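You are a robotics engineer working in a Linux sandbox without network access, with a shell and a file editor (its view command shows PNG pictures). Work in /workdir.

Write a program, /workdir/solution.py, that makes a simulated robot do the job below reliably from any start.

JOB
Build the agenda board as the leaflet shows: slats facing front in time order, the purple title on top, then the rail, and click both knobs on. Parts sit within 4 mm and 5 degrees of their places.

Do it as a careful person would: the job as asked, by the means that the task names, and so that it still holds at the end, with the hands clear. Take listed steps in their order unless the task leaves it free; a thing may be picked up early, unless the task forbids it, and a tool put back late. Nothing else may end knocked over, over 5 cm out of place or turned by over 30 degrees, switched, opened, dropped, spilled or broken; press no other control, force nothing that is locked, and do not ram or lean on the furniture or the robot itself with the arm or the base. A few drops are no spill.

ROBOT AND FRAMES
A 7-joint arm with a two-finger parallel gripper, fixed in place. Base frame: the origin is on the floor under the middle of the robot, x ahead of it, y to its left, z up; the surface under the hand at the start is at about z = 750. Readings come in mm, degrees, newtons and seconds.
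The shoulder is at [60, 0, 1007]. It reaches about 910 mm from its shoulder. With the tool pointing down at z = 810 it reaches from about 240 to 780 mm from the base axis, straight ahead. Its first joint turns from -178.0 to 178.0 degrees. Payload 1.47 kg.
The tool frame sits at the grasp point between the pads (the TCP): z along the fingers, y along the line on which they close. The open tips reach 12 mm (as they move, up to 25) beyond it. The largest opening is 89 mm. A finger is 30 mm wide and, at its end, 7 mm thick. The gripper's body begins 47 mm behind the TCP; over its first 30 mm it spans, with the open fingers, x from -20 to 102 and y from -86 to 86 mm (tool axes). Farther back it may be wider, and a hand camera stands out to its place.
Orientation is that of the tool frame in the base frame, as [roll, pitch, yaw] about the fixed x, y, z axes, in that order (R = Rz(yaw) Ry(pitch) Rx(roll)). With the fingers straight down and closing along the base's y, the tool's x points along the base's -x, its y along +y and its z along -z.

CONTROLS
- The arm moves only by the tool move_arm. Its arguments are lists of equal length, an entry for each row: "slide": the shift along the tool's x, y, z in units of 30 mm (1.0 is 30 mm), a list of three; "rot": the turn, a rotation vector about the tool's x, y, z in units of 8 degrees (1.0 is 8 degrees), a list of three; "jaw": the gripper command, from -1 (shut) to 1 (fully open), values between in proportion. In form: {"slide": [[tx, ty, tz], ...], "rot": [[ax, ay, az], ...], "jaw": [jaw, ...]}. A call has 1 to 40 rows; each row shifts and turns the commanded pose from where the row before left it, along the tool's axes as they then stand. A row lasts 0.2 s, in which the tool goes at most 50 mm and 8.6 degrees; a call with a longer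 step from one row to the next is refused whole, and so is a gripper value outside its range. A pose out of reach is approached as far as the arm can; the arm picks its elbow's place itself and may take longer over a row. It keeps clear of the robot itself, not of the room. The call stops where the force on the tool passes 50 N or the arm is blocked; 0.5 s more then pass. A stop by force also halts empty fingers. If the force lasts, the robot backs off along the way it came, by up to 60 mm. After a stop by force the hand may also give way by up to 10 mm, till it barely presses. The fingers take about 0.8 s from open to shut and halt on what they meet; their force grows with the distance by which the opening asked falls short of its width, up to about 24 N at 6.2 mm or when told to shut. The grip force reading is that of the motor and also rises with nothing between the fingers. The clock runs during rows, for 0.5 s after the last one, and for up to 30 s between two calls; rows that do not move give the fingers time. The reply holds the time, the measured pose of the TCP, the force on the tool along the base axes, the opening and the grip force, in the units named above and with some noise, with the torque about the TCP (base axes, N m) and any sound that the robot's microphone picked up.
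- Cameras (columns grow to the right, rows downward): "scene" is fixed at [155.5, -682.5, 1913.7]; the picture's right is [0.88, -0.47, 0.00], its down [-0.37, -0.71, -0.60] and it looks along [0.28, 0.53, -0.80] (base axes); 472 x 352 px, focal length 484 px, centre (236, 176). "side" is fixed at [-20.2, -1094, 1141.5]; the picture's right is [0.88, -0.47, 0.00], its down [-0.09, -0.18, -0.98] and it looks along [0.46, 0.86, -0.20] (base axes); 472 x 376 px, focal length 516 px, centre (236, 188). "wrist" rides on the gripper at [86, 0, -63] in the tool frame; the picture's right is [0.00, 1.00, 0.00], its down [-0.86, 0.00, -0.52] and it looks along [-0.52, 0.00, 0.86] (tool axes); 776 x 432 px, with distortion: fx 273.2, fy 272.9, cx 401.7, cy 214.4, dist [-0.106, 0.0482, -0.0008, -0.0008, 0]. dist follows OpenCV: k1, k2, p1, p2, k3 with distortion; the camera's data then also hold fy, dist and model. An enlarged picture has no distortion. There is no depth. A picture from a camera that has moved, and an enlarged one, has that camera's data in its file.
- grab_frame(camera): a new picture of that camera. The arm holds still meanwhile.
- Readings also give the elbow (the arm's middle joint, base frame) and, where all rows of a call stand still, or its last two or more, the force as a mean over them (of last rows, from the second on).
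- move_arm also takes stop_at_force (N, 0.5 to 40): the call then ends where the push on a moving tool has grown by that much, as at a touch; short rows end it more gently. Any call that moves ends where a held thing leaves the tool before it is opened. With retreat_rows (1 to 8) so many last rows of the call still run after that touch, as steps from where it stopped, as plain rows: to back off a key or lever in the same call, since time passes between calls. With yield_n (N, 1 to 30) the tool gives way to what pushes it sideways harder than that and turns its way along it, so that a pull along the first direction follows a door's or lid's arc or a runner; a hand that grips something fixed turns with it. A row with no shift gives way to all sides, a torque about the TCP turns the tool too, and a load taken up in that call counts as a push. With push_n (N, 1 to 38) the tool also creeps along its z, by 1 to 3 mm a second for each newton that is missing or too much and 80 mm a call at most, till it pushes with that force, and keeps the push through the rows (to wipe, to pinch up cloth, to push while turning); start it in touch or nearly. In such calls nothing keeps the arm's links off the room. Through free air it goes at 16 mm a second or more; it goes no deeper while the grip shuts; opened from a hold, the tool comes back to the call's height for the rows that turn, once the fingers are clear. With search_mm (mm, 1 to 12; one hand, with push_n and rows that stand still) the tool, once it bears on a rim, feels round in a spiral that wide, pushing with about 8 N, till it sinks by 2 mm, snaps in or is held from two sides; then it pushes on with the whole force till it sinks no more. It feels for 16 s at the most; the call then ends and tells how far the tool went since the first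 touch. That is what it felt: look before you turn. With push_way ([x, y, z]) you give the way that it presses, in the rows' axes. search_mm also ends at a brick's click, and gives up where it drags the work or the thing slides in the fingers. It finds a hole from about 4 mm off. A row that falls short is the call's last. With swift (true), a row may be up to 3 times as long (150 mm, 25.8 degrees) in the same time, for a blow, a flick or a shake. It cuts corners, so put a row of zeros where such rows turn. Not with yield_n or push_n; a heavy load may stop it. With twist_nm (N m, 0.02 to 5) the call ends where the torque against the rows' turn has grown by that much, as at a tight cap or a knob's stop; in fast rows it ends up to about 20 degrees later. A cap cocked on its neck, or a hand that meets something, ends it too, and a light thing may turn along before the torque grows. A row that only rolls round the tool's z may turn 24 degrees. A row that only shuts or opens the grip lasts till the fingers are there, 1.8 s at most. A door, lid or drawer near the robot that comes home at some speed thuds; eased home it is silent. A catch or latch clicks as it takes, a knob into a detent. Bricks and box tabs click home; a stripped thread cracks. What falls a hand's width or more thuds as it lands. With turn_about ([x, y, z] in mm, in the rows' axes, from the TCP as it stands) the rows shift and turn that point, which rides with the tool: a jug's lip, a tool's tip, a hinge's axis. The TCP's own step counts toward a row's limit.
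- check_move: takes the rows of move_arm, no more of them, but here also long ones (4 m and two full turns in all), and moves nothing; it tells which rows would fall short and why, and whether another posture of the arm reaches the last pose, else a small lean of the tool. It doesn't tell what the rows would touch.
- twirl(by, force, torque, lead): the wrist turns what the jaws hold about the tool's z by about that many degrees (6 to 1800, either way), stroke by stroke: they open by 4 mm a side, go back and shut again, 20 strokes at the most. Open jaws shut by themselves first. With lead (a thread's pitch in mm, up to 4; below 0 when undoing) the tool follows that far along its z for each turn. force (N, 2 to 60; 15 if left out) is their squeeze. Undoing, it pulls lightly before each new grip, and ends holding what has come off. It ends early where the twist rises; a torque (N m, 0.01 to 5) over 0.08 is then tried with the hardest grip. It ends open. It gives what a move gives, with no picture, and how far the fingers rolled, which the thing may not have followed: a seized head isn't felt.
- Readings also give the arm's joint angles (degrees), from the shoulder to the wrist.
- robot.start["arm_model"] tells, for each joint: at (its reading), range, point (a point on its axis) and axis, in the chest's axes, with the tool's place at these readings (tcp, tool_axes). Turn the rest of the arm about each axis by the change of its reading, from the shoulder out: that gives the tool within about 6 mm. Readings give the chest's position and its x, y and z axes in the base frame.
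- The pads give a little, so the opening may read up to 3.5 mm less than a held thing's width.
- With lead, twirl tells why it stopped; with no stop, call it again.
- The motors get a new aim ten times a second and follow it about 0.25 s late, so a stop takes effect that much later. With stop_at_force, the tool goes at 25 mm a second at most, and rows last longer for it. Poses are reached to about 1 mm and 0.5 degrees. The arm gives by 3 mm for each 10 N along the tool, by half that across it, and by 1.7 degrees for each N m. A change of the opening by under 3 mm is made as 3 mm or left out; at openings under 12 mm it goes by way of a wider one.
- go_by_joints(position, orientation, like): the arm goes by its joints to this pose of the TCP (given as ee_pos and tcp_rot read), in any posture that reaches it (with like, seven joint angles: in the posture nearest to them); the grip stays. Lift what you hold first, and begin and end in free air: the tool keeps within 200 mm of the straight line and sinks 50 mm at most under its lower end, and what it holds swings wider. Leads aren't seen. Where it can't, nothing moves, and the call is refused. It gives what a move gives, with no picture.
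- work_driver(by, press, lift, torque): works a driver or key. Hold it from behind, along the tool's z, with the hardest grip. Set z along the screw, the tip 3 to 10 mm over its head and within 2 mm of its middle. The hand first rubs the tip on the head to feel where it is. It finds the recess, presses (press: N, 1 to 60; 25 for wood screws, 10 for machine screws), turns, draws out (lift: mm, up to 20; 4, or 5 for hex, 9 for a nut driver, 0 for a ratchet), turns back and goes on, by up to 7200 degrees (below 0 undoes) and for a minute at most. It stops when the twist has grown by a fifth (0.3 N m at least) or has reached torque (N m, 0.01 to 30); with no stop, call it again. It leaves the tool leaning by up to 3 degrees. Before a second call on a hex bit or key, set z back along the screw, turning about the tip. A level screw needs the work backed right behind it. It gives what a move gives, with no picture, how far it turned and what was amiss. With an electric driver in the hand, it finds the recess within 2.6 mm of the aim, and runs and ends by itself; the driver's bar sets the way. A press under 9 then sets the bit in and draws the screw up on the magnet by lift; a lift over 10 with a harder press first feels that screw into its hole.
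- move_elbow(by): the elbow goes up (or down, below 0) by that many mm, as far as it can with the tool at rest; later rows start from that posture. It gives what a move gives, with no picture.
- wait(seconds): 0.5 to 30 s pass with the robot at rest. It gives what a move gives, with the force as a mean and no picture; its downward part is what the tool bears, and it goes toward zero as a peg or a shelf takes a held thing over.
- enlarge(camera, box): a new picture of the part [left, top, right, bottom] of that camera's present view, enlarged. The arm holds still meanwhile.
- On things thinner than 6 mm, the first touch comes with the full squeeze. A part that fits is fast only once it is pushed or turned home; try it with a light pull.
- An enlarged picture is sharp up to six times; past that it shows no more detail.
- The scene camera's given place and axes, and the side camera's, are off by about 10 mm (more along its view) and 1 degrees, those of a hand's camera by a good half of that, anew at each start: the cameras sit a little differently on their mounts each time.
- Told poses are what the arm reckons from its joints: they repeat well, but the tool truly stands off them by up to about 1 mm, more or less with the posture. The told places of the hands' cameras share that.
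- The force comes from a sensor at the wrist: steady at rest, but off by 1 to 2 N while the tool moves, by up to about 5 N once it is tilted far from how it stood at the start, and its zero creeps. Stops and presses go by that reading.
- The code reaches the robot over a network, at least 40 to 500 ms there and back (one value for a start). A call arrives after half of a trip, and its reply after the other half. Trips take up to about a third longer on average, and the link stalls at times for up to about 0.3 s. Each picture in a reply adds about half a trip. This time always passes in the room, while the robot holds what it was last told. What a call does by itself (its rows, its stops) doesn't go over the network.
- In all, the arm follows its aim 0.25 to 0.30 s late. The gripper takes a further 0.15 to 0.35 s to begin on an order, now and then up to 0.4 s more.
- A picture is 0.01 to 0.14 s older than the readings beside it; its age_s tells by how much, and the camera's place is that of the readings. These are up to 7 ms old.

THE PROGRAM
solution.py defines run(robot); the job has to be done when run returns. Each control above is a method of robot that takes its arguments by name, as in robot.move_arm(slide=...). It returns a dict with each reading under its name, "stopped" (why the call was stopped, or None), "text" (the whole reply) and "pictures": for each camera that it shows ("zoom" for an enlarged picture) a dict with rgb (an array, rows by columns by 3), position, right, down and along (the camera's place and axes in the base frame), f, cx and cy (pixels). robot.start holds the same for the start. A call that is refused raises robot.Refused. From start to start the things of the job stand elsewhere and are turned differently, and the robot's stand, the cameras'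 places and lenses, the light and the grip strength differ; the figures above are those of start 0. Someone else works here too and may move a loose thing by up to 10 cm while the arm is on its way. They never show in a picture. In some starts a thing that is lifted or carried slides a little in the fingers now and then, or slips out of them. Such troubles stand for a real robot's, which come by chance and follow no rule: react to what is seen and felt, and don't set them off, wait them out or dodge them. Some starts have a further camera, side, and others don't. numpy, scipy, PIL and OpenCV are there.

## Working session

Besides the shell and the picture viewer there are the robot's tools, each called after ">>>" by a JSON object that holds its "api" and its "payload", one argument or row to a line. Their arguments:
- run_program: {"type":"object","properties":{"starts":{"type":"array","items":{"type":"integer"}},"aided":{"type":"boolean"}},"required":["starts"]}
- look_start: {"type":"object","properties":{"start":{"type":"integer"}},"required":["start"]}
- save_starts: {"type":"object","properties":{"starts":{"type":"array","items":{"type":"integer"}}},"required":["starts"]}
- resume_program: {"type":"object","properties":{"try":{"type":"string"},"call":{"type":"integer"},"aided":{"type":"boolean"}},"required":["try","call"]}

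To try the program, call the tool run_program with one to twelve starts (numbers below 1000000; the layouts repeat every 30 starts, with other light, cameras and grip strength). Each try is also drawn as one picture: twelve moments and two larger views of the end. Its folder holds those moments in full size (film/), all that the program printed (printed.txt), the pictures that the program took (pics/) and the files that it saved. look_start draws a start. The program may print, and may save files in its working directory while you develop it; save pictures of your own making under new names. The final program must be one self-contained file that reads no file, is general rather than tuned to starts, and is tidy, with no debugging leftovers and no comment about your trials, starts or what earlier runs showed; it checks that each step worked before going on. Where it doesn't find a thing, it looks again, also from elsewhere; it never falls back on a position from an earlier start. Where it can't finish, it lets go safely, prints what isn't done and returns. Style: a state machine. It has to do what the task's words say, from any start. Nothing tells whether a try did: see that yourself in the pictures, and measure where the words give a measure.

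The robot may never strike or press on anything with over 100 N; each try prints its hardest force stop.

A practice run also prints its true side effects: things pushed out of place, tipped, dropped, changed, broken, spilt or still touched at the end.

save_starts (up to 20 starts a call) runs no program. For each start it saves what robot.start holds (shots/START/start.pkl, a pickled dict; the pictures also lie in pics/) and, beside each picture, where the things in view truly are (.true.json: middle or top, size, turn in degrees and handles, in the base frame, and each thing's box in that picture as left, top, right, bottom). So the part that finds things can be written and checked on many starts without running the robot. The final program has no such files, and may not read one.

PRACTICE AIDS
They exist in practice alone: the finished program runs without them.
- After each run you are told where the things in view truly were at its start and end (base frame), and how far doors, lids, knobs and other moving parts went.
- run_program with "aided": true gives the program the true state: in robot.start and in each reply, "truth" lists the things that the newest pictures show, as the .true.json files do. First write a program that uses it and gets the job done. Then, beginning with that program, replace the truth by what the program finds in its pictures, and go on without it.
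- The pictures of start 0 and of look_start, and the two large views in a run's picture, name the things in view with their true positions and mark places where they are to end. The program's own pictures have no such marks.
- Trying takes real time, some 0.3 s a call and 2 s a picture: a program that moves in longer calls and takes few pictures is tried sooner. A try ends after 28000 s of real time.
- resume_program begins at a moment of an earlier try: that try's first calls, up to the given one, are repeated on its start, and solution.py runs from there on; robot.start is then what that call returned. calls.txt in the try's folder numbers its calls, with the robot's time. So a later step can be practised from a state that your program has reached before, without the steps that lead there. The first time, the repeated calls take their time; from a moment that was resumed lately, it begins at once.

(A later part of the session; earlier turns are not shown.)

>>> {"api": "run_program", "payload": {
  "starts": [14,2,17,10,4,20,9,27]
}}

```text
start 14: the program ran to its end; ended at 931 s after 397 calls; force stops 0; side effects: none; picture: runs/032_start14/film.png
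truly, at the start (base frame, mm): agenda plinth middle [507.0, 232.0, 768.0], turned 61.0 degrees; grooved post middle [720.0, 10.0, 864.0], turned -84.0 degrees; grooved post middle [726.0, -49.0, 864.0], turned 96.0 degrees; blue slat middle [492.0, 528.0, 768.0], turned -88.0 degrees; teal slat middle [594.0, 532.0, 768.0], turned -88.0 degrees; green slat middle [424.0, 525.0, 768.0], turned -88.0 degrees; yellow slat middle [526.0, 529.0, 768.0], turned -88.0 degrees; orange slat middle [390.0, 523.0, 768.0], turned -88.0 degrees; red slat middle [560.0, 531.0, 768.0], turned -88.0 degrees; purple slat middle [458.0, 526.0, 768.0], turned -88.0 degrees; top rail middle [559.0, -108.0, 768.0], turned -93.0 degrees; black knob middle [695.0, -121.0, 763.0], turned -66.0 degrees; black knob middle [691.0, -213.0, 763.0], turned 100.0 degrees; slat rack middle [492.0, 528.0, 757.0], turned -88.0 degrees
truly, at the end (base frame, mm): agenda plinth middle [507.0, 232.0, 768.0], turned 61.0 degrees; grooved post middle [456.0, 139.0, 866.0], turned 61.0 degrees; grooved post middle [558.0, 325.0, 866.0], turned -119.0 degrees; blue slat middle [481.0, 510.0, 764.0], turned -87.0 degrees; teal slat middle [507.0, 231.0, 798.0], turned 61.0 degrees; green slat middle [507.0, 232.0, 822.0], turned 61.0 degrees; yellow slat middle [527.0, 530.0, 768.0], turned -87.0 degrees; orange slat middle [391.0, 523.0, 768.0], turned -87.0 degrees; red slat middle [561.0, 532.0, 768.0], turned -87.0 degrees; purple slat middle [460.0, 528.0, 768.0], turned -87.0 degrees; top rail middle [559.0, -108.0, 768.0], turned -93.0 degrees; black knob middle [695.0, -121.0, 763.0], turned -66.0 degrees; black knob middle [691.0, -213.0, 763.0], turned 100.0 degrees; post block middle [723.0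, -20.0, 768.0], turned -84.0 degrees; rail rest middle [559.0, -108.0, 757.0], turned -93.0 degrees
CARRY: injected drop
PICK: the fingers missed the blue
PICK: the hand did not get to the blue
PICK: the hand did not get to the blue
PICK: the hand did not get to the blue
PICK: the fingers missed the blue
PICK: the hand did not get to the blue
PICK: the hand did not get to the blue
failed blue
CARRY: injected drop
PICK: the hand did not get to the green
PICK: the fingers missed the green
The agenda board is built.

start 2: the program ran to its end; ended at 1006 s after 441 calls; force stops 0; side effects: none; picture: runs/032_start2/film.png
truly, at the start (base frame, mm): agenda plinth middle [621.0, 288.0, 768.0], turned -177.0 degrees; grooved post middle [661.0, 163.0, 864.0], turned -54.0 degrees; grooved post middle [696.0, 115.0, 864.0], turned 126.0 degrees; blue slat middle [473.0, 511.0, 768.0], turned -113.0 degrees; teal slat middle [566.0, 471.0, 768.0], turned -113.0 degrees; green slat middle [410.0, 538.0, 768.0], turned -113.0 degrees; yellow slat middle [504.0, 497.0, 768.0], turned -113.0 degrees; orange slat middle [379.0, 551.0, 768.0], turned -113.0 degrees; red slat middle [535.0, 484.0, 768.0], turned -113.0 degrees; purple slat middle [441.0, 524.0, 768.0], turned -113.0 degrees; top rail middle [576.0, 19.0, 768.0], turned -90.0 degrees; black knob middle [682.0, 9.0, 763.0], turned 89.0 degrees; black knob middle [735.0, -103.0, 763.0], turned -110.0 degrees; rail rest middle [576.0, 19.0, 757.0], turned -90.0 degrees; post block middle [679.0, 139.0, 768.0], turned -54.0 degrees; red plug middle [598.0, -185.0, 756.0], turned -90.0 degrees
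truly, at the end (base frame, mm): agenda plinth middle [621.0, 288.0, 768.0], turned -177.0 degrees; grooved post middle [515.0, 282.0, 866.0], turned 3.0 degrees; grooved post middle [726.0, 294.0, 866.0], turned -177.0 degrees; blue slat middle [620.0, 289.0, 798.0], turned -177.0 degrees; teal slat middle [621.0, 288.0, 822.0], turned -177.0 degrees; green slat middle [620.0, 288.0, 846.0], turned -177.0 degrees; yellow slat middle [508.0, 495.0, 768.0], turned -114.0 degrees; orange slat middle [383.0, 550.0, 768.0], turned -114.0 degrees; red slat middle [539.0, 481.0, 768.0], turned -114.0 degrees; purple slat middle [462.0, 558.0, 768.0], turned -112.0 degrees; top rail middle [576.0, 19.0, 768.0], turned -90.0 degrees; black knob middle [682.0, 9.0, 763.0], turned 89.0 degrees; black knob middle [735.0, -103.0, 763.0], turned -110.0 degrees; slat rack middle [477.0, 508.0, 757.0], turned -114.0 degrees; post block middle [678.0, 139.0, 768.0], turned -53.0 degrees
CARRY: injected drop
PICK: the fingers missed the blue
PICK: the fingers missed the blue
PICK: the fingers missed the blue
PICK: the fingers missed the blue
CARRY: injected drop
CARRY: injected drop
PICK: the hand did not get to the green
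PICK: the hand did not get to the green
The agenda board is built.

start 17: the program ran to its end; ended at 863 s after 370 calls; force stops 0; side effects: none; picture: runs/032_start17/film.png
truly, at the start (base frame, mm): agenda plinth middle [503.0, 157.0, 768.0], turned -172.0 degrees; grooved post middle [613.0, -106.0, 864.0], turned -91.0 degrees; grooved post middle [612.0, -166.0, 864.0], turned 89.0 degrees; blue slat middle [600.0, 416.0, 768.0], turned -55.0 degrees; teal slat middle [684.0, 475.0, 768.0], turned -55.0 degrees; green slat middle [544.0, 377.0, 768.0], turned -55.0 degrees; yellow slat middle [628.0, 436.0, 768.0], turned -55.0 degrees; orange slat middle [516.0, 358.0, 768.0], turned -55.0 degrees; red slat middle [656.0, 455.0, 768.0], turned -55.0 degrees; purple slat middle [572.0, 397.0, 768.0], turned -55.0 degrees; top rail middle [518.0, -88.0, 768.0], turned -81.0 degrees; black knob middle [677.0, -75.0, 763.0], turned 79.0 degrees; black knob middle [684.0, -227.0, 763.0], turned 26.0 degrees; rail rest middle [518.0, -88.0, 757.0], turned -81.0 degrees
truly, at the end (base frame, mm): agenda plinth middle [503.0, 157.0, 768.0], turned -172.0 degrees; grooved post middle [398.0, 142.0, 866.0], turned 8.0 degrees; grooved post middle [608.0, 172.0, 866.0], turned -172.0 degrees; blue slat middle [503.0, 157.0, 798.0], turned -172.0 degrees; teal slat middle [502.0, 158.0, 822.0], turned -172.0 degrees; green slat middle [502.0, 158.0, 846.0], turned -172.0 degrees; yellow slat middle [635.0, 441.0, 768.0], turned -55.0 degrees; orange slat middle [524.0, 363.0, 768.0], turned -55.0 degrees; red slat middle [663.0, 461.0, 768.0], turned -55.0 degrees; purple slat middle [579.0, 402.0, 768.0], turned -55.0 degrees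; top rail middle [518.0, -88.0, 768.0], turned -81.0 degrees; black knob middle [677.0, -75.0, 763.0], turned 79.0 degrees; black knob middle [684.0, -227.0, 763.0], turned 26.0 degrees; slat rack middle [608.0, 422.0, 757.0], turned -55.0 degrees
CARRY: injected drop
PICK: the blue did not come free
PICK: the blue did not come free
CARRY: injected drop
PICK: the hand did not get to the teal
PICK: the hand did not get to the teal
PICK: the hand did not get to the teal
PICK: the hand did not get to the teal
PICK: the hand did not get to the teal
CARRY: injected drop
The agenda board is built.

start 10: the program ran to its end; ended at 811 s after 378 calls; force stops 0; side effects: none; picture: runs/032_start10/film.png
truly, at the start (base frame, mm): agenda plinth middle [567.0, 171.0, 768.0], turned 3.0 degrees; grooved post middle [778.0, -58.0, 864.0], turned -114.0 degrees; grooved post middle [753.0, -113.0, 864.0], turned 66.0 degrees; blue slat middle [571.0, 354.0, 768.0], turned -91.0 degrees; teal slat middle [673.0, 353.0, 768.0], turned -91.0 degrees; green slat middle [503.0, 355.0, 768.0], turned -91.0 degrees; yellow slat middle [605.0, 354.0, 768.0], turned -91.0 degrees; orange slat middle [469.0, 356.0, 768.0], turned -91.0 degrees; red slat middle [639.0, 353.0, 768.0], turned -91.0 degrees; purple slat middle [537.0, 355.0, 768.0], turned -91.0 degrees; top rail middle [559.0, -197.0, 768.0], turned -86.0 degrees; black knob middle [725.0, -221.0, 763.0], turned 114.0 degrees; black knob middle [642.0, -305.0, 763.0], turned 113.0 degrees; rail rest middle [559.0, -197.0, 757.0], turned -86.0 degrees; red plug middle [598.0, -385.0, 756.0], turned -90.0 degrees; post block middle [765.0, -85.0, 768.0], turned -114.0 degrees
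truly, at the end (base frame, mm): agenda plinth middle [567.0, 171.0, 768.0], turned 3.0 degrees; grooved post middle [461.0, 167.0, 866.0], turned 3.0 degrees; grooved post middle [673.0, 176.0, 866.0], turned -177.0 degrees; blue slat middle [566.0, 171.0, 798.0], turned 2.0 degrees; teal slat middle [567.0, 171.0, 822.0], turned 2.0 degrees; green slat middle [500.0, 447.0, 767.0], turned -89.0 degrees; yellow slat middle [590.0, 358.0, 768.0], turned -88.0 degrees; orange slat middle [453.0, 352.0, 768.0], turned -88.0 degrees; red slat middle [623.0, 360.0, 768.0], turned -88.0 degrees; purple slat middle [520.0, 420.0, 768.0], turned -86.0 degrees; top rail middle [559.0, -197.0, 768.0], turned -86.0 degrees; black knob middle [725.0, -221.0, 763.0], turned 114.0 degrees; black knob middle [642.0, -305.0, 763.0], turned 113.0 degrees; slat rack middle [555.0, 356.0, 757.0], turned -88.0 degrees; agenda board leaflet middle [838.0, 319.0, 883.0], turned -91.0 degrees
CARRY: injected drop
CARRY: injected drop
CARRY: injected drop
PICK: the hand did not get to the green
PICK: the hand did not get to the green
PICK: the hand did not get to the green
PICK: the fingers missed the green
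PICK: the fingers missed the green
PICK: the fingers missed the green
PICK: the fingers missed the green
failed green
The agenda board is built.

start 4: the program ran to its end; ended at 732 s after 329 calls; force stops 0; side effects: none; picture: runs/032_start4/film.png
truly, at the start (base frame, mm): agenda plinth middle [586.0, 166.0, 768.0], turned 171.0 degrees; grooved post middle [696.0, -10.0, 864.0], turned -86.0 degrees; grooved post middle [700.0, -70.0, 864.0], turned 94.0 degrees; blue slat middle [492.0, 364.0, 768.0], turned -94.0 degrees; teal slat middle [594.0, 357.0, 768.0], turned -94.0 degrees; green slat middle [425.0, 368.0, 768.0], turned -94.0 degrees; yellow slat middle [526.0, 361.0, 768.0], turned -94.0 degrees; orange slat middle [391.0, 370.0, 768.0], turned -94.0 degrees; red slat middle [560.0, 359.0, 768.0], turned -94.0 degrees; purple slat middle [458.0, 366.0, 768.0], turned -94.0 degrees; top rail middle [558.0, -119.0, 768.0], turned -59.0 degrees; black knob middle [762.0, -184.0, 763.0], turned 96.0 degrees; black knob middle [768.0, -293.0, 763.0], turned 69.0 degrees; slat rack middle [492.0, 364.0, 757.0], turned -94.0 degrees
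truly, at the end (base frame, mm): agenda plinth middle [586.0, 166.0, 768.0], turned 171.0 degrees; grooved post middle [482.0, 182.0, 866.0], turned -9.0 degrees; grooved post middle [691.0, 150.0, 866.0], turned 171.0 degrees; blue slat middle [494.0, 472.0, 766.0], turned -94.0 degrees; teal slat middle [587.0, 166.0, 798.0], turned 171.0 degrees; green slat middle [586.0, 166.0, 822.0], turned 171.0 degrees; yellow slat middle [530.0, 362.0, 768.0], turned -93.0 degrees; orange slat middle [394.0, 369.0, 768.0], turned -93.0 degrees; red slat middle [564.0, 360.0, 768.0], turned -93.0 degrees; purple slat middle [468.0, 428.0, 768.0], turned -88.0 degrees; top rail middle [558.0, -119.0, 768.0], turned -59.0 degrees; black knob middle [762.0, -184.0, 763.0], turned 96.0 degrees; black knob middle [768.0, -293.0, 763.0], turned 69.0 degrees; slat rack middle [497.0, 364.0, 757.0], turned -93.0 degrees; agenda board leaflet middle [843.0, 336.0, 883.0], turned -89.0 degrees; post block middle [698.0, -40.0, 768.0], turned -86.0 degrees
CARRY: injected drop
PICK: the fingers missed the blue
PICK: the fingers missed the blue
PICK: the fingers missed the blue
PICK: the hand did not get to the blue
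PICK: the hand did not get to the blue
PICK: the hand did not get to the blue
PICK: the fingers missed the blue
failed blue
CARRY: injected drop
The agenda board is built.

start 20: the program ran to its end; ended at 635 s after 316 calls; force stops 0; side effects: none; picture: runs/032_start20/film.png
truly, at the start (base frame, mm): agenda plinth middle [619.0, 56.0, 768.0], turned 1.0 degrees; grooved post middle [691.0, -66.0, 864.0], turned -87.0 degrees; grooved post middle [695.0, -126.0, 864.0], turned 93.0 degrees; blue slat middle [642.0, 276.0, 768.0], turned -109.0 degrees; teal slat middle [738.0, 242.0, 768.0], turned -109.0 degrees; green slat middle [578.0, 298.0, 768.0], turned -109.0 degrees; yellow slat middle [674.0, 264.0, 768.0], turned -109.0 degrees; orange slat middle [545.0, 309.0, 768.0], turned -109.0 degrees; red slat middle [706.0, 253.0, 768.0], turned -109.0 degrees; purple slat middle [610.0, 287.0, 768.0], turned -109.0 degrees; top rail middle [545.0, -191.0, 768.0], turned -96.0 degrees; black knob middle [765.0, -96.0, 763.0], turned 53.0 degrees; black knob middle [732.0, -248.0, 763.0], turned 62.0 degrees; slat rack middle [642.0, 276.0, 757.0], turned -109.0 degrees
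truly, at the end (base frame, mm): agenda plinth middle [619.0, 56.0, 768.0], turned 1.0 degrees; grooved post middle [513.0, 55.0, 866.0], turned 1.0 degrees; grooved post middle [725.0, 57.0, 866.0], turned -179.0 degrees; blue slat middle [619.0, 56.0, 798.0], turned 1.0 degrees; teal slat middle [620.0, 56.0, 822.0], turned 1.0 degrees; green slat middle [620.0, 56.0, 846.0], turned 1.0 degrees; yellow slat middle [674.0, 264.0, 768.0], turned -109.0 degrees; orange slat middle [546.0, 309.0, 768.0], turned -109.0 degrees; red slat middle [706.0, 253.0, 768.0], turned -109.0 degrees; purple slat middle [610.0, 287.0, 768.0], turned -109.0 degrees; top rail middle [545.0, -191.0, 768.0], turned -96.0 degrees; black knob middle [765.0, -96.0, 763.0], turned 53.0 degrees; black knob middle [732.0, -248.0, 763.0], turned 62.0 degrees; post block middle [693.0, -96.0, 768.0], turned -87.0 degrees; rail rest middle [545.0, -191.0, 757.0], turned -96.0 degrees; red plug middle [598.0, -385.0, 756.0], turned -90.0 degrees
CARRY: injected drop
SET_DOWN: the arm was stopped on its way
CARRY: injected drop
CARRY: the arm was stopped on its way
DRAG: the teal or its place is out of reach
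CARRY: injected drop
The agenda board is built.

start 9: the program ran to its end; ended at 1186 s after 486 calls; force stops 0; side effects: none; picture: runs/032_start9/film.png
truly, at the start (base frame, mm): agenda plinth middle [423.0, 35.0, 768.0], turned -161.0 degrees; grooved post middle [632.0, 3.0, 864.0], turned -61.0 degrees; grooved post middle [661.0, -49.0, 864.0], turned 119.0 degrees; blue slat middle [558.0, 377.0, 768.0], turned -78.0 degrees; teal slat middle [658.0, 398.0, 768.0], turned -78.0 degrees; green slat middle [491.0, 364.0, 768.0], turned -78.0 degrees; yellow slat middle [591.0, 384.0, 768.0], turned -78.0 degrees; orange slat middle [458.0, 357.0, 768.0], turned -78.0 degrees; red slat middle [624.0, 391.0, 768.0], turned -78.0 degrees; purple slat middle [524.0, 370.0, 768.0], turned -78.0 degrees; top rail middle [548.0, -266.0, 768.0], turned -91.0 degrees; black knob middle [695.0, -249.0, 763.0], turned 80.0 degrees; black knob middle [765.0, -204.0, 763.0], turned 102.0 degrees; slat rack middle [558.0, 377.0, 757.0], turned -78.0 degrees
truly, at the end (base frame, mm): agenda plinth middle [423.0, 35.0, 768.0], turned -161.0 degrees; grooved post middle [323.0, 0.0, 866.0], turned 19.0 degrees; grooved post middle [523.0, 69.0, 866.0], turned -161.0 degrees; blue slat middle [422.0, 34.0, 798.0], turned -161.0 degrees; teal slat middle [424.0, 35.0, 822.0], turned -161.0 degrees; green slat middle [423.0, 35.0, 957.0], turned 19.0 degrees; yellow slat middle [608.0, 386.0, 768.0], turned -76.0 degrees; orange slat middle [482.0, 338.0, 768.0], turned -78.0 degrees; red slat middle [640.0, 397.0, 768.0], turned -75.0 degrees; purple slat middle [542.0, 372.0, 768.0], turned -76.0 degrees; top rail middle [548.0,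 -266.0, 768.0], turned -91.0 degrees; black knob middle [695.0, -249.0, 763.0], turned 80.0 degrees; black knob middle [765.0, -204.0, 763.0], turned 102.0 degrees; post block middle [646.0, -23.0, 768.0], turned -61.0 degrees; rail rest middle [548.0, -266.0, 757.0], turned -91.0 degrees
CARRY: injected drop
PICK: the hand did not get to the blue
PICK: the hand did not get to the blue
CARRY: injected drop
PICK: the fingers missed the teal
PICK: the hand did not get to the teal
PICK: the hand did not get to the teal
CARRY: injected drop
PICK: the fingers missed the green
PICK: the fingers missed the green
PICK: the fingers missed the green
PICK: the fingers missed the green
PICK: the fingers missed the green
PICK: the fingers missed the green
failed green
The agenda board is built.

start 27: the program ran to its end; ended at 801 s after 383 calls; force stops 0; side effects: none; picture: runs/032_start27/film.png
truly, at the start (base frame, mm): agenda plinth middle [555.0, 60.0, 768.0], turned -8.0 degrees; grooved post middle [743.0, -77.0, 864.0], turned -56.0 degrees; grooved post middle [777.0, -127.0, 864.0], turned 124.0 degrees; blue slat middle [544.0, 285.0, 768.0], turned -66.0 degrees; teal slat middle [638.0, 325.0, 768.0], turned -66.0 degrees; green slat middle [482.0, 258.0, 768.0], turned -66.0 degrees; yellow slat middle [576.0, 298.0, 768.0], turned -66.0 degrees; orange slat middle [451.0, 244.0, 768.0], turned -66.0 degrees; red slat middle [607.0, 312.0, 768.0], turned -66.0 degrees; purple slat middle [513.0, 271.0, 768.0], turned -66.0 degrees; top rail middle [404.0, -160.0, 768.0], turned -69.0 degrees; black knob middle [589.0, -232.0, 763.0], turned 115.0 degrees; black knob middle [645.0, -232.0, 763.0], turned -170.0 degrees; rail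 rest middle [404.0, -160.0, 757.0], turned -69.0 degrees; slat rack middle [544.0, 285.0, 757.0], turned -66.0 degrees
truly, at the end (base frame, mm): agenda plinth middle [555.0, 60.0, 768.0], turned -8.0 degrees; grooved post middle [450.0, 76.0, 866.0], turned -8.0 degrees; grooved post middle [659.0, 45.0, 866.0], turned 172.0 degrees; blue slat middle [554.0, 60.0, 798.0], turned -8.0 degrees; teal slat middle [554.0, 61.0, 822.0], turned -8.0 degrees; green slat middle [554.0, 60.0, 846.0], turned -8.0 degrees; yellow slat middle [561.0, 296.0, 768.0], turned -64.0 degrees; orange slat middle [440.0, 235.0, 768.0], turned -64.0 degrees; red slat middle [592.0, 311.0, 768.0], turned -64.0 degrees; purple slat middle [501.0, 267.0, 768.0], turned -65.0 degrees; top rail middle [404.0, -160.0, 768.0], turned -69.0 degrees; black knob middle [589.0, -232.0, 763.0], turned 115.0 degrees; black knob middle [645.0, -232.0, 763.0], turned -170.0 degrees; rail rest middle [404.0, -160.0, 757.0], turned -69.0 degrees; post block middle [760.0, -102.0, 768.0], turned -56.0 degrees; slat rack middle [531.0, 280.0, 757.0], turned -65.0 degrees
GAUGE: the blue slipped out
PICK: the fingers missed the blue
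PICK: the fingers missed the blue
CARRY: injected drop
CARRY: injected drop
CARRY: injected drop
PICK: the fingers missed the green
PICK: the fingers missed the green
The agenda board is built.
```

```bash
cd /workdir; ls; ls dev src tmp | head -150; wc -l src/*.py; cat dev/build.sh
```

```text
dev
pics
runs
shots
solution.py
src
start0
tmp
dev:
base.py
build.sh
cams.py
core.py
dry.sh
ed.py
exp1.py
exp2.py
exp3.py
exp4.py
fk.py
inject.py
layouts.py
lg.sh
m1.py
m2.py
meas.py
mont.py
ov.py
raw.py
reach.py
rp.py
scan.py
slips.py
sm.py
summ.py
t1.py
t10.py
t11.py
t12.py
t13.py
t14.py
t15.py
t16.py
t17.py
t18.py
t19.py
t2.py
t20.py
t21.py
t22.py
t23.py
t24.py
t3.py
t30.py
t31.py
t32.py
t33.py
t34.py
t35.py
t36.py
t37.py
t38.py
t39.py
t4.py
t40.py
t41.py
t42.py
t43.py
t44.py
t45.py
t46.py
t5.py
t6.py
t7.py
t8.py
t9.py
tile.py
wrap.py
x1.py
zoom.py

src:
a_geometry.py
b_vision.py
c_survey.py
d_motion.py
e_arm.py
f_grasps.py
g_builder.py

tmp:
a.png
b.png
c0.txt
c1.txt
dry_a.txt
dry_b.txt
m1.png
m2.png
m3.png
o1
o2
src_014
src_017
src_019
src_020
src_027
src_029
src_030
x6.npy
   284 src/a_geometry.py
   285 src/b_vision.py
   117 src/c_survey.py
   173 src/d_motion.py
   169 src/e_arm.py
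   185 src/f_grasps.py
   908 src/g_builder.py
  2121 total
#!/bin/bash
cd /workdir; cat src/*.py > dev/core.py
if [ "$1" = final ]; then cp dev/core.py solution.py; elif [ "$1" != core ]; then (cat dev/core.py dev/wrap.py; for f in "$@"; do cat dev/$f.py; done) > solution.py; fi
```

```bash
cd /workdir; cat src/g_builder.py
```

```text
# ------------------------------------------------------------------------------- builder

class State(enum.Enum):
    SURVEY = enum.auto()
    STUDY = enum.auto()
    ORIENT = enum.auto()
    FIND = enum.auto()
    PLAN = enum.auto()
    DRAG = enum.auto()
    PICK = enum.auto()
    GAUGE = enum.auto()
    CARRY = enum.auto()
    INSERT = enum.auto()
    RELEASE = enum.auto()
    CHECK = enum.auto()
    SET_DOWN = enum.auto()
    RECOVER = enum.auto()
    FINISH = enum.auto()
    DONE = enum.auto()


@dataclass(eq=False)
class Step:
    name: str
    seat: np.ndarray        # where the part belongs, in the plinth's frame
    done: bool = False

    @property
    def rise(self):
        """The height above the seat from which the part is put in."""
        top = PLINTH_HEIGHT if self.name == "post" else POST_TOP + PIN_HEIGHT
        return top + 9 - self.seat[2, 3]


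@dataclass(eq=False)
class Move:
    """One part's way in one grasp."""
    grasp: Grasp
    source: np.ndarray
    direct: bool            # false where the part is only set down to be grasped anew
    clutter: np.ndarray     # boxes for what stands around the source
    place: np.ndarray = None


def leaflet_steps(plinth):
    """The steps in the leaflet's order; of two like parts the farther one comes first."""
    seats = sorted(POST_SEATS, key=lambda seat: -norm((plinth @ seat)[:3, 3] - SHOULDER))
    return [*[Step("post", seat) for seat in seats],
            *[Step(name, level(z=PLINTH_HEIGHT + k * SLAT_HEIGHT)) for k, name in enumerate(SLAT_HUES)],
            Step("rail", level(z=POST_TOP)),
            *[Step("knob", seat @ level(PIN_X, 0, POST_HEIGHT + RAIL_HEIGHT)) for seat in seats]]


TABLE_BOX = box((0, 1400), (-1000, 1000), (TABLE - 100, TABLE - 4))
LOW_THINGS = raised(TABLE_BOX, 34)
EYE_HEIGHT, SURVEY_HEIGHT, FARTHEST = 1135.0, 1260.0, 900.0
SURVEY_EYES = [((470, -210), (470, 290)), ((560, -330), (400, 30), (560, 400)),
               ((620, -100), (380, -300), (620, 220), (330, 420))]
STUDY_VIEWS = [((0, -190), 40), ((150, 0), -100), ((0, 190), -40), ((-150, 0), 100)]
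NEUTRAL = aimed((450, 50, 1150), 0, 20)
GREATEST_WEIGHT = 2.3       # newtons; a greater load means that the holder comes along
PATIENCE = 10


class Builder:
    """The state machine. Each state is a method that returns the next state."""

    def __init__(self, robot):
        self.arm = Arm(robot)
        self.steps = leaflet_steps(np.eye(4))
        self.plan_view = self.plinth = None
        self.plinth_seen = self.front_known = False
        self.table_edge = np.inf
        self.leads = {name: [] for name in KINDS}      # where parts are thought to be
        self.loose = {name: [] for name in KINDS}      # measured poses of parts yet to be used
        self.left_at = {}                              # where the hand last let go of a part
        self.astray = set()                            # parts that may lie anywhere, in any way
        self.neighbours = NOTHING                      # boxes of the slats that stand by a fallen part
        self.prints = {}                               # each slat's print as seen upright
        self.move = None
        self.held = None                               # the part's pose in the tool frame
        self.clear_height = 0.0                        # where the last descent began
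        self.spread = np.zeros(2)                      # how the posts' tops stand apart beyond plan
        self.surveys = self.setbacks = 0
        self.troubled = None
        self.failures = []                             # poses aimed at in vain in this step

    def run(self):
        state = State.SURVEY
        while state is not State.DONE:
            try:
                state = getattr(self, state.name.lower())()
            except (Trouble, self.arm.robot.Refused) as trouble:
                print(f"{state.name}: {trouble}")
                self.troubled, self.setbacks = state, self.setbacks + 1
                state = State.RECOVER if self.setbacks < PATIENCE + 3 else State.FINISH

    # What is known

    @property
    def step(self):
        return next((step for step in self.steps if not step.done), None)

    @property
    def kind(self):
        return KINDS[self.step.name]

    @property
    def seat(self):
        return self.plinth @ self.step.seat

    @property
    def front(self):
        return bearing(-self.plinth[:3, 1])

    def offset(self, at):
        """How far the corners of the step's part at that pose are from where they belong."""
        corners = self.kind.shape.corners
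        return min(norm(mapped(at @ level(yaw=turn) - self.seat, corners), axis=1).max()
                   for turn in self.kind.symmetries)

    def over_plinth(self, at):
        return (np.abs((inv(self.plinth) @ at)[:2, 3]) < PLINTH.high[:2]).all()

    def needed(self, name):
        return sum(step.name == name and not step.done for step in self.steps)

    def built(self, plinth):
        """The boxes of the parts that are in place."""
        return np.concatenate([NOTHING, *[plinth @ step.seat @ KINDS[step.name].shape.boxes
                                          for step in self.steps if step.done]])

    def things(self, besides=None):
        """The boxes of the board and of the known loose parts, but for the part at `besides`."""
        if self.plinth is None:
            return NOTHING
        free = max(0, self.needed("post") - (self.held is not None))
        standing = [(PLINTH, self.plinth),
                    *[(KINDS[step.name].shape, self.plinth @ step.seat) for step in self.steps if step.done],
                    *[(POST, at) for at in (self.loose["post"] + self.leads["post"])[:free]]]
        return np.concatenate([self.neighbours, *[at @ shape.boxes for shape, at in standing
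                                                  if besides is None or difference(at, besides)[0] > 6]])

    def obstacles(self, floor=TABLE_BOX, besides=None):
        wall = box((0, 1400), (min(self.table_edge + 15, 1000), 1400), (0, 2000))
        return np.concatenate([[floor, wall], self.things(besides)])

    def travel(self, goal, avoid=NOTHING):
        load = NOTHING if self.held is None else self.held @ self.kind.shape.boxes
        clutter = NOTHING if self.move is None else self.move.clutter
        self.arm.travel(goal, np.concatenate([self.obstacles(LOW_THINGS), clutter, avoid]), load)

    def untwist(self):
        """Gives a twisted arm its usual posture back; whether that was needed."""
        twisted = self.arm.twisted
        if twisted:
            self.travel(NEUTRAL)
            self.arm.unfold(NEUTRAL)
        return twisted

    # Looking

    def view(self, eye, target, turn=0.0):
        """The tool pose for that view, moved away from the wall where it comes too near."""
        tool = self.arm.overlook(eye, target, turn)
        body = body_boxes(tool[None], finger_boxes(FULL_OPENING))[0]
        leftmost = (body[:, 1, 3] + np.abs(body[:, 1, :3]).sum(axis=1)).max()
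        return level(y=min(0.0, self.table_edge - 15 - leftmost)) @ tool

    def look_at(self, shape, at, margin, way, slant=1.0):
        """A close picture of the shape from a place with a free view, if possible toward `way`;
        after a look in vain, from beside that."""
        if self.troubled in (State.FIND, State.ORIENT):
            way += (0, 25, -25)[self.setbacks % 3]
        points, middle = mapped(at, shape.points[::5]), mapped(at, shape.middle)
        distance = slant * (120 if shape is SLAT else 80)
        eyes = [middle + distance * toward(way + turn) + (EYE_HEIGHT - middle[2]) * UP
                for turn in (0, 35, -35, 70, -70, 110, -110)]
        others = self.things(besides=at)
        hidden = [behind(others, eye, points).mean() + 0.04 * k for k, eye in enumerate(eyes)]
        self.arm.set_opening(FULL_OPENING)
        self.travel(self.view(eyes[np.argmin(hidden)], middle))
        picture = self.arm.close_picture(mapped(at, shape.corners), margin)
        if self.over_plinth(at):
            picture.camera = self.plinth @ inv(self.plinth_in_view()) @ picture.camera
        return picture

    def plinth_in_view(self):
        """The plinth's pose as it seems from where the arm stands, since the camera's told place
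        errs with the arm's posture."""
        picture = self.arm.close_picture(mapped(self.plinth, PLINTH.corners), 12)
        at, support = locate([picture], PLINTH, self.plinth, (7, 7, 4, 0, 0, 0), (5, 5, 2, 0.2, 0.2, 0.3),
                             self.things(besides=self.plinth), tones=self.tones_of("dark"))
        return at if support > 0.6 else self.plinth

    def tones_of(self, look):
        """The function that makes things of that look stand out in a picture, if there is one."""
        if look in ("dark", *SLAT_HUES):
            return lambda picture: look_of(picture.rgb, self.plan_view.colour, look)
        return None

    def coloured(self, picture, at, others):
        """Whether the step's part at that pose stands out by its colour, if it is a slat."""
        return self.kind is not SLATS or Sight(picture, SLAT, at, others).contrast(
            inv(picture.camera) @ at, self.tones_of(self.step.name)(picture)) > 0.3

    def measure(self, picture, guess, span=(4, 4, 3), turns=(0,)):
        """The exact pose of the step's part near `guess`; None if it doesn't show."""
        kind, others = self.kind, self.things(besides=guess)
        along, sideways, spin = np.minimum(span, kind.doubt)
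        at, support = max((locate([picture], kind.shape, guess @ level(yaw=turn),
                                  (along, sideways, 0, 0, 0, spin), (along, sideways, 0.7, 0.2, 0.2, spin),
                                  others, kind.shape.centre(guess), self.tones_of(self.step.name))
                           for turn in turns), key=lambda result: result[1])
        return at if support > kind.proof and self.coloured(picture, at, others) else None

    def examine(self, lead):
        """Looks closely at a lead; the exact pose of the part there, or None."""
        kind = self.kind
        if kind is not SLATS:
            picture = self.look_at(kind.shape, lead, 35, azimuth(lead[:3, 3]) + 180)
            return self.measure(picture, lead, kind.doubt, (0, 180) if kind is POSTS else (0,))
        first = None
        for _ in range(2):
            picture = self.look_at(SLAT, lead, 45, bearing(-lead[:3, 1]))
            at = self.measure(picture, lead, kind.doubt)
            if at is None:
                break
            if lettering([picture], at) > 0:
                self.prints[self.step.name] = print_pattern(picture, at)
                return at
            first, lead = at if first is None else first, at @ level(yaw=180)
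        return first

    def search(self, lead):
        """Looks at a lead from two sides; the pose of the part there however it lies, or None."""
        kind, shape, tones = self.kind, self.kind.shape, self.tones_of(self.step.name)
        centre = shape.centre(lead)
        pictures = [self.look_at(shape, lead, 50, bearing(side * centre[:3, 1]), 2.8 if kind is KNOBS else 1)
                    for side in (1, -1)]
        self.neighbours = self.standing_slats(pictures)
        others = np.concatenate([self.plinth @ PLINTH.boxes, self.built(self.plinth), self.neighbours])
        ground = raised(centre, shape.heights(lead)[0] - centre[2, 3])
        guesses = [(lead, np.minimum(kind.stances[0][1], 4)),
                   *[(ground @ stance, sigma) for stance, sigma in kind.stances]]
        best, least = None, kind.proof + 0.1
        for at, sigma in guesses:
            if difference(shape.centre(at), centre)[0] < 30:
                for span in (np.multiply(sigma, (1, 1, 1, 0, 1, 1)), np.minimum(sigma, (3, 3, 3, 20, 2, 2))):
                    at, _ = locate(pictures, shape, at, span, sigma, others, shape.centre(at), tones)
                support, room = self.support_in(pictures, at, others), gaps((at @ shape.boxes)[None], self.neighbours)
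                if support > least and min(room[0], shape.heights(at)[0] - TABLE + 1) > -3:
                    best, least = at, support
        return self.right_way_round(best, pictures) if kind is SLATS and best is not None else best

    def standing_slats(self, pictures):
        """The boxes of the later steps' slats, as far as the pictures show them in their rack."""
        fits = [locate(pictures, SLAT, lead, (20, 8, 0, 0, 0, 3), (20, 8, 0.7, 2, 0.2, 3),
                       tones=self.tones_of(name))
                for name in filter(self.needed, SLAT_HUES) if name != self.step.name
                for lead in self.leads[name][:1]]
        return np.concatenate([NOTHING, *[at @ SLAT.boxes for at, support in fits if support > 0.55]])

    def support_in(self, pictures, at, others):
        """How well the pictures that have it in view confirm the step's part at that pose. Each
        is fitted on its own, since views from far apart disagree a little."""
        shape = self.kind.shape
        views = [view for view in pictures if view.covered(mapped(at, shape.points), others).mean() < 0.5]
        if not any(self.coloured(view, at, others) for view in views):
            return 0.0
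        return np.mean([locate([view], shape, at, (1, 1, 0, 0, 0, 0), (1, 1, 0.5, 0, 0, 0), others,
                               shape.centre(at))[1] for view in views])

    def right_way_round(self, at, pictures):
        """Of the four poses in which a slat fills the same space, the one that agrees best with
        its print and with the way its ends pointed before."""
        before = self.left_at.get(self.step.name, np.zeros((4, 4)))[:3, 0]
        known = self.prints.get(self.step.name, 0.0)

        def agreement(way):
            likeness = max(0.5, *[(print_pattern(picture, way) * known).sum() for picture in pictures])
            return 4 * lettering(pictures, way) + 10 * likeness + way[:3, 0] @ before + 0.3 * way[2, 2]

        turns = (np.zeros(3), *180 * np.eye(3))
        return max((at @ pose(SLAT.middle, turn) @ pose(-SLAT.middle) for turn in turns), key=agreement)

    def measure_spread(self):
        """Measures the posts' tops, which may lean apart by more than the rail's holes allow."""
        picture = self.look_at(SLAT, raised(self.plinth, POST_TOP - SLAT_HEIGHT), 17, self.front)
        posts = [self.plinth @ seat for seat in POST_SEATS]
        fits = [locate([picture], POST, post, (4, 4, 0, 0, 0, 0), (3, 3, 0, 0.1, 0.1, 0.5),
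                       self.things(besides=post), raised(post, POST_HEIGHT)) for post in posts]
        if min(support for _, support in fits) > 0.5:
            right, left = [mapped(at - post, (0, 0, POST_HEIGHT)) for (at, _), post in zip(fits, posts)]
            self.spread = (right - left) @ self.plinth[:3, :2]

    # The part in the hand

    def between_pads(self):
        """The tool's frame without the grasp's tilt: x along the part, toward the camera."""
        return self.arm.tool @ pitched(-self.move.grasp.tilt)
< truncated lines 304-619 >
...oal, grip.hover - 2), goal, step=5, stop_at_force=4)
        if difference(arm.tool, goal)[0] > (7 if unhindered else 3):
            raise Trouble(f"the hand did not get to the {name}")
        if grip.feel and not arm.slide(raised(goal, -grip.feel), step=1.5, stop_at_force=3):
            arm.slide(raised(arm.aim, 1.5))
        unladen = arm.load
        arm.set_opening(0)
        if not grip.width - 3.5 < arm.width < grip.width + 1.5:
            raise Trouble(f"the fingers missed the {name}")
        error = inv(arm.tool) @ goal
        self.held = pose(error[:3, 3] * (1, 0, 1), turn_of(error) * (0, 1, 0)) @ inv(grip.frame)
        self.loose[name] = [at for at in self.loose[name] if difference(at, source)[0] > 12]
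        lifted = arm.slide(raised(arm.aim, lift), step=5, stop_at_force=12)
        if not (lifted and arm.load - unladen < GREATEST_WEIGHT) and not self.slipped_out():
            self.lower(source, beyond=0)
            self.let_go(source)
            raise Trouble(f"the {name} did not come free")
        return State.GAUGE

    def gauge(self):
        """Looks at the part in the hand, and lifts it further if it has slid down."""
        if self.slipped_out():
            raise Trouble(f"the {self.step.name} slipped out")
        underside = self.underside()
        self.measure_held()
        self.keep_height(underside)
        return State.CARRY if self.move.direct and not self.barely_held() else State.SET_DOWN

    def carry(self):
        """Takes the part to just above its place, a little aside so that the place shows."""
        move, grip = self.move, self.move.grasp
        if max(difference(inv(self.held), grip.frame)) > 4:
            grip = replace(grip, frame=inv(self.held))
        move.place, cost = self.placing(grip)
        if cost == np.inf:
            move.direct = False
            return State.SET_DOWN
        goal = raised(move.place, self.step.rise) @ inv(self.held)
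        heading, (forward, sideways, up) = heading_of(goal), self.kind.peek
        sideways *= np.sign(toward(heading + 90) @ (SHOULDER - goal[:3, 3]))
        shift = forward * toward(heading) + sideways * toward(heading + 90) + up * UP
        self.travel(within_reach(pose(shift) @ goal))
        self.clear_height = goal[2, 3]
        return State.INSERT

    def align(self):
        """Measures the held part and its place in one picture; returns the place."""
        arm, place, underside = self.arm, self.move.place, self.underside()
        ahead = place[:3, 3] + 20 * toward(heading_of(arm.tool))
        post = min((self.plinth @ seat for seat in POST_SEATS), key=lambda at: norm(at[:2, 3] - ahead[:2]))
        points = mapped(post, box_corners((-12, 12), (-9, 9), (POST_HEIGHT, POST.high[2])))
        landmarks = [(POST, post, 5)]
        if self.kind is POSTS:
            points = mapped(place, box_corners((-30, 30), (-56, 56), (12,)))
            landmarks = [(PLINTH, self.plinth, 5)]
        elif self.kind is RAILS:
            midway = np.sign((inv(self.plinth) @ post)[0, 3]) * -self.spread / 2
            skew = np.degrees(self.spread[1] / (2 * HOLE_X))
            place = self.plinth @ level(*midway, 0, skew) @ inv(self.plinth) @ place
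        elif self.kind is KNOBS:
            landmarks = [(RAIL, raised(self.plinth, POST_TOP), 5), (POST, post, 1.2)]
        picture = self.measure_held(points)
        if self.barely_held():
            raise Trouble(f"the {self.step.name} has slid in the fingers")
        middle, shift = points.mean(axis=0), np.eye(4)
        for shape, anchor, span in landmarks:
            others = [*arm.tool @ self.held @ self.kind.shape.boxes,
                      *shift @ (NOTHING if shape is PLINTH else self.things(besides=anchor))]
            at, support = locate([picture], shape, shift @ anchor, (span, span, 0, 0, 0, 0),
                                 (span, span, span / 7, 0.1, 0.1, span / 10), others, shift @ level(*middle))
            if support > 0.45:
                shift = pose(mapped(at @ inv(anchor), middle) - middle)
            elif shape is landmarks[0][0]:
                self.plinth_seen = self.troubled is not State.INSERT
                raise Trouble("the board doesn't show where it was")
        self.keep_height(underside)
        return shift @ place

    def insert(self):
        """Puts the part into its place."""
        place = self.align()
        seated = self.thread_slat(place) if self.kind is SLATS else self.feel_in(place)
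        if not seated:
            raise Trouble(f"the {self.step.name} stopped short of its place")
        if self.kind is KNOBS:
            self.click()
        return State.RELEASE

    def approach(self, *goals):
        if not self.arm.slide(*goals, step=5, stop_at_force=4):
            raise Trouble(f"the {self.step.name} was stopped above its place")

    def feel_in(self, place):
        """Lowers the part; if it stops on a rim, tries again a little to each side."""
        arm, above = self.arm, raised(place, self.step.rise - 5) @ inv(self.held)
        self.approach(raised(above, 5), above)
        arm.settle(above, self.held[:3, 3])
        above, aside = arm.aim, 2.2 if self.kind is KNOBS else 1.4
        for turn in (0, 180, 90, 270):
            if self.lower(place):
                return True
            if above[2, 3] - arm.tool[2, 3] > 11:
                return False
            arm.slide(above, pose(aside * toward(heading_of(above) + turn)) @ above, step=5)
        return self.lower(place)

    def thread_slat(self, place):
        """Dips the end below the camera into its groove, pushes it home there to make room,
        then lets the other end in and lowers the slat."""
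        arm = self.arm
        side = np.sign(place[:3, 0] @ toward(heading_of(arm.tool)))
        corner = level(side * SLAT.high[0])
        mouth = raised(place, POST_TOP + TABLE - place[2, 3]) @ corner
        start, dipped, home, flat, threaded = [
            mouth @ level(side * forward, 0, height) @ pitched(side * pitch) @ inv(self.held @ corner)
            for forward, height, pitch in ((-3, 4, 8), (-3, -6, 8), (0, -6, 8), (0.7, -9, 0), (0, -13, 0))]

        def glide(origin, *goals):
            return arm.slide(*arm.aim @ inv(origin) @ goals, step=2, stop_at_force=3.5)

        self.approach(start)
        arm.settle(start, (self.held @ corner)[:3, 3])
        if not glide(start, dipped):
            return False
        glide(dipped, home)
        return glide(home, flat, threaded) and self.lower(place)

    def lower(self, place, beyond=2.0):
        """Lowers the part until it rests; whether it has gone all the way down."""
        arm, seated = self.arm, (place @ inv(self.held))[2, 3]
        for force, allowed in ((5, 2.5), (9, 7)):
            arm.slide(raised(arm.aim, seated - arm.tool[2, 3] - beyond), step=5, stop_at_force=force)
            if self.slipped_out():
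                raise Trouble(f"the {self.step.name} slipped out")
            if arm.tool[2, 3] - seated < allowed:
                return True
        return False

    def click(self):
        """Presses the knob home, harder if no click is heard."""
        arm = self.arm
        arm.sounds = ""
        for force in (19, 32):
            if arm.slide(raised(arm.aim, -force - 3), step=2, stop_at_force=force):
                arm.slide(raised(arm.aim, arm.tool[2, 3] - arm.aim[2, 3]), step=4)
            if "snap" in arm.sounds:
                return
        raise Trouble("the knob did not click")

    def let_go(self, at, height=0.0):
        """Opens the fingers and takes them clear of the part, which is then thought to be at
        `at`, and up to that height at least."""
        arm, grip, name = self.arm, self.move.grasp, self.step.name
        arm.set_opening(grip.opening)
        self.held, self.left_at[name] = None, at
        self.leads[name].insert(0, at)
        arm.leave(max(height, arm.aim[2, 3] + grip.hover, self.kind.shape.heights(at)[1] + 38))

    def release(self):
        """Lets go, once a picture shows that the part has not tipped in the fingers."""
        arm = self.arm
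        if self.kind in (POSTS, RAILS):
            self.measure_held(others=self.things())
            if (arm.tool @ self.held)[2, 2] < np.cos(np.radians(3.5 if self.kind is POSTS else 2.0)):
                raise Trouble(f"the {self.step.name} has tipped on its way in")
        self.let_go(self.move.place, arm.aim[2, 3] + self.step.rise)
        return State.CHECK

    def check(self):
        """Looks at the board from the front: the part has to show in its place. If the very
        first one doesn't, the plinth is measured anew."""
        name = self.step.name
        sightings = (self.measure(self.look_at(self.kind.shape, self.seat, 15, self.front + turn), self.seat)
                     for turn in (0, 45, -45))
        at = next((at for at in sightings if at is not None), None)
        if at is None or (self.kind is not KNOBS and self.offset(at) > 4):
            self.astray.add(name)
            self.plinth_seen = self.steps[0].done
            raise Trouble(f"the {name} doesn't show in its place")
        self.leads[name].pop(0)
        return self.next_step()

    def next_step(self):
        self.left_at.pop(self.step.name, None)
        self.step.done = True
        self.setbacks, self.troubled, self.failures, self.neighbours = 0, None, [], NOTHING
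        return State.FINISH if self.step is None else State.FIND

    # Grasping anew

    def table_places(self, stance):
        """Poses of the held part in that stance on bare spots of the table, each with a cost."""
        grounds = np.array([level(x, y, TABLE, yaw) for x in range(380, 621, 40)
                            for y in range(-360, 361, 40) for yaw in range(0, 360, 30)])
        cube = box_corners((-1, 1), (-1, 1), (-1, 1))
        points = mapped(stance, np.vstack([self.kind.shape.points[::12],
                                           *[mapped(part, cube) for part in inv(self.held) @ HAND_BODY]]))
        outlines = np.array([mapped(ground, points[points[:, 2] < 45]) for ground in grounds])
        return [(200 / room + difference(ground, self.plinth)[0] / 300, ground @ stance)
                for ground, room in zip(grounds, self.plan_view.clearance(outlines).min(axis=1)) if room > 25]

    def best_resting_place(self):
        """The place from which the held part is best grasped anew: on the table, or for a slat
        flat on the posts' tops, where the fingers get at its faces."""
        kind, held_by = self.kind, replace(self.move.grasp, frame=inv(self.held))
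        obstacles, prospects = self.obstacles(), self.prospects()
        groups = [(self.table_places(stance), [prospect for prospect in prospects
                                               if np.allclose(prospect[1].stance, stance)])
                  for stance in np.unique([held_by.onto, held_by.stance], axis=0)]
        if kind is SLATS:
            groups.append(([(8.0, self.plinth @ level(0, 0, POST_TOP, yaw) @ stance)
                            for yaw in (0, 180) for stance in FLAT_SLATS], prospects))
        best, least = None, np.inf
        for places, onward in sorted(groups, key=lambda group: group[1][0][0]):
            for cost, place in sorted(places, key=lambda option: option[0]):
                if cost + onward[0][0] + 2.5 > least:
                    break
                place, strained = easiest(kind, replace(held_by, stance=place), place, kind.lift + 15, obstacles)
                if strained < np.inf:
                    further, move = self.best_move(place, onward, least=least - cost - strained)
                    if move is not None:
                        best, least = place, cost + strained + further
        if best is None:
            raise Trouble(f"there is no place to lay the {self.step.name} down")
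        return best

    def set_down(self):
        """Lays the part down to grasp it anew, or puts it back if it is still over where it was."""
        arm, place = self.arm, self.move.source
        beside_board = self.offset(place) > 60
        still_there = norm((arm.tool @ self.held - place)[:2, 3]) < 8 and (
            self.move.direct or self.barely_held())
        if not (beside_board and still_there):
            if not (beside_board and self.kind is RAILS):
                place = self.best_resting_place()
            self.travel(raised(place, self.kind.lift + 15) @ inv(self.held))
            with contextlib.suppress(Trouble):
                self.gauge()
        self.clear_height = arm.aim[2, 3]
        self.approach(raised(place, self.kind.lift) @ inv(self.held))
        if not self.lower(place, beyond=8):
            raise Trouble(f"the {self.step.name} can't be set down there")
        self.let_go(place)
        self.setbacks += 1
        return self.next_try()

    # When something goes wrong

    def next_try(self, survey=False):
        if self.setbacks > PATIENCE:
            return State.FINISH
        name = self.step.name
        if survey or not (self.plinth_seen and self.leads[name] + self.loose[name]):
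            return State.SURVEY
        self.leads[name][:0], self.loose[name] = self.loose[name], []
        return State.FIND

    def recover(self):
        """Draws the hand back and takes the step up again where that makes sense."""
        arm, move = self.arm, self.move
        if self.slipped_out():
            at_board = self.troubled in (State.INSERT, State.RELEASE)
            below = raised(arm.tool @ self.held, TABLE - self.underside())
            self.astray.add(self.step.name)
            self.let_go(move.place if at_board else below, self.clear_height)
            return State.CHECK if at_board and self.kind is not KNOBS else self.next_try(survey=True)
        if self.troubled in (State.PICK, State.GAUGE):
            self.failures.append(move.grasp.tipped(move.source) @ move.grasp.frame)
        if self.held is None:
            arm.set_opening(max(arm.opening, 0 if move is None else move.grasp.opening))
            arm.leave(self.clear_height)
            return self.next_try()
        arm.rise_to(self.clear_height)
        worth_retrying = self.plinth_seen and self.troubled is not State.GAUGE and self.setbacks % 3
        return State.GAUGE if worth_retrying else State.SET_DOWN

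    def finish(self):
        """Leaves the hand empty and clear, and tells what is not done."""
        arm, missing = self.arm, [step.name for step in self.steps if not step.done]
        print("Not done: " + ", ".join(missing) if missing else "The agenda board is built.")
        with contextlib.suppress(arm.robot.Refused):
            if self.held is not None:
                arm.slide(raised(arm.aim, TABLE - self.underside()), step=5, stop_at_force=5)
                self.let_go(arm.tool @ self.held)
            arm.rise_to(TABLE + POST_TOP + 80)
        return State.DONE


def run(robot):
    Builder(robot).run()
```

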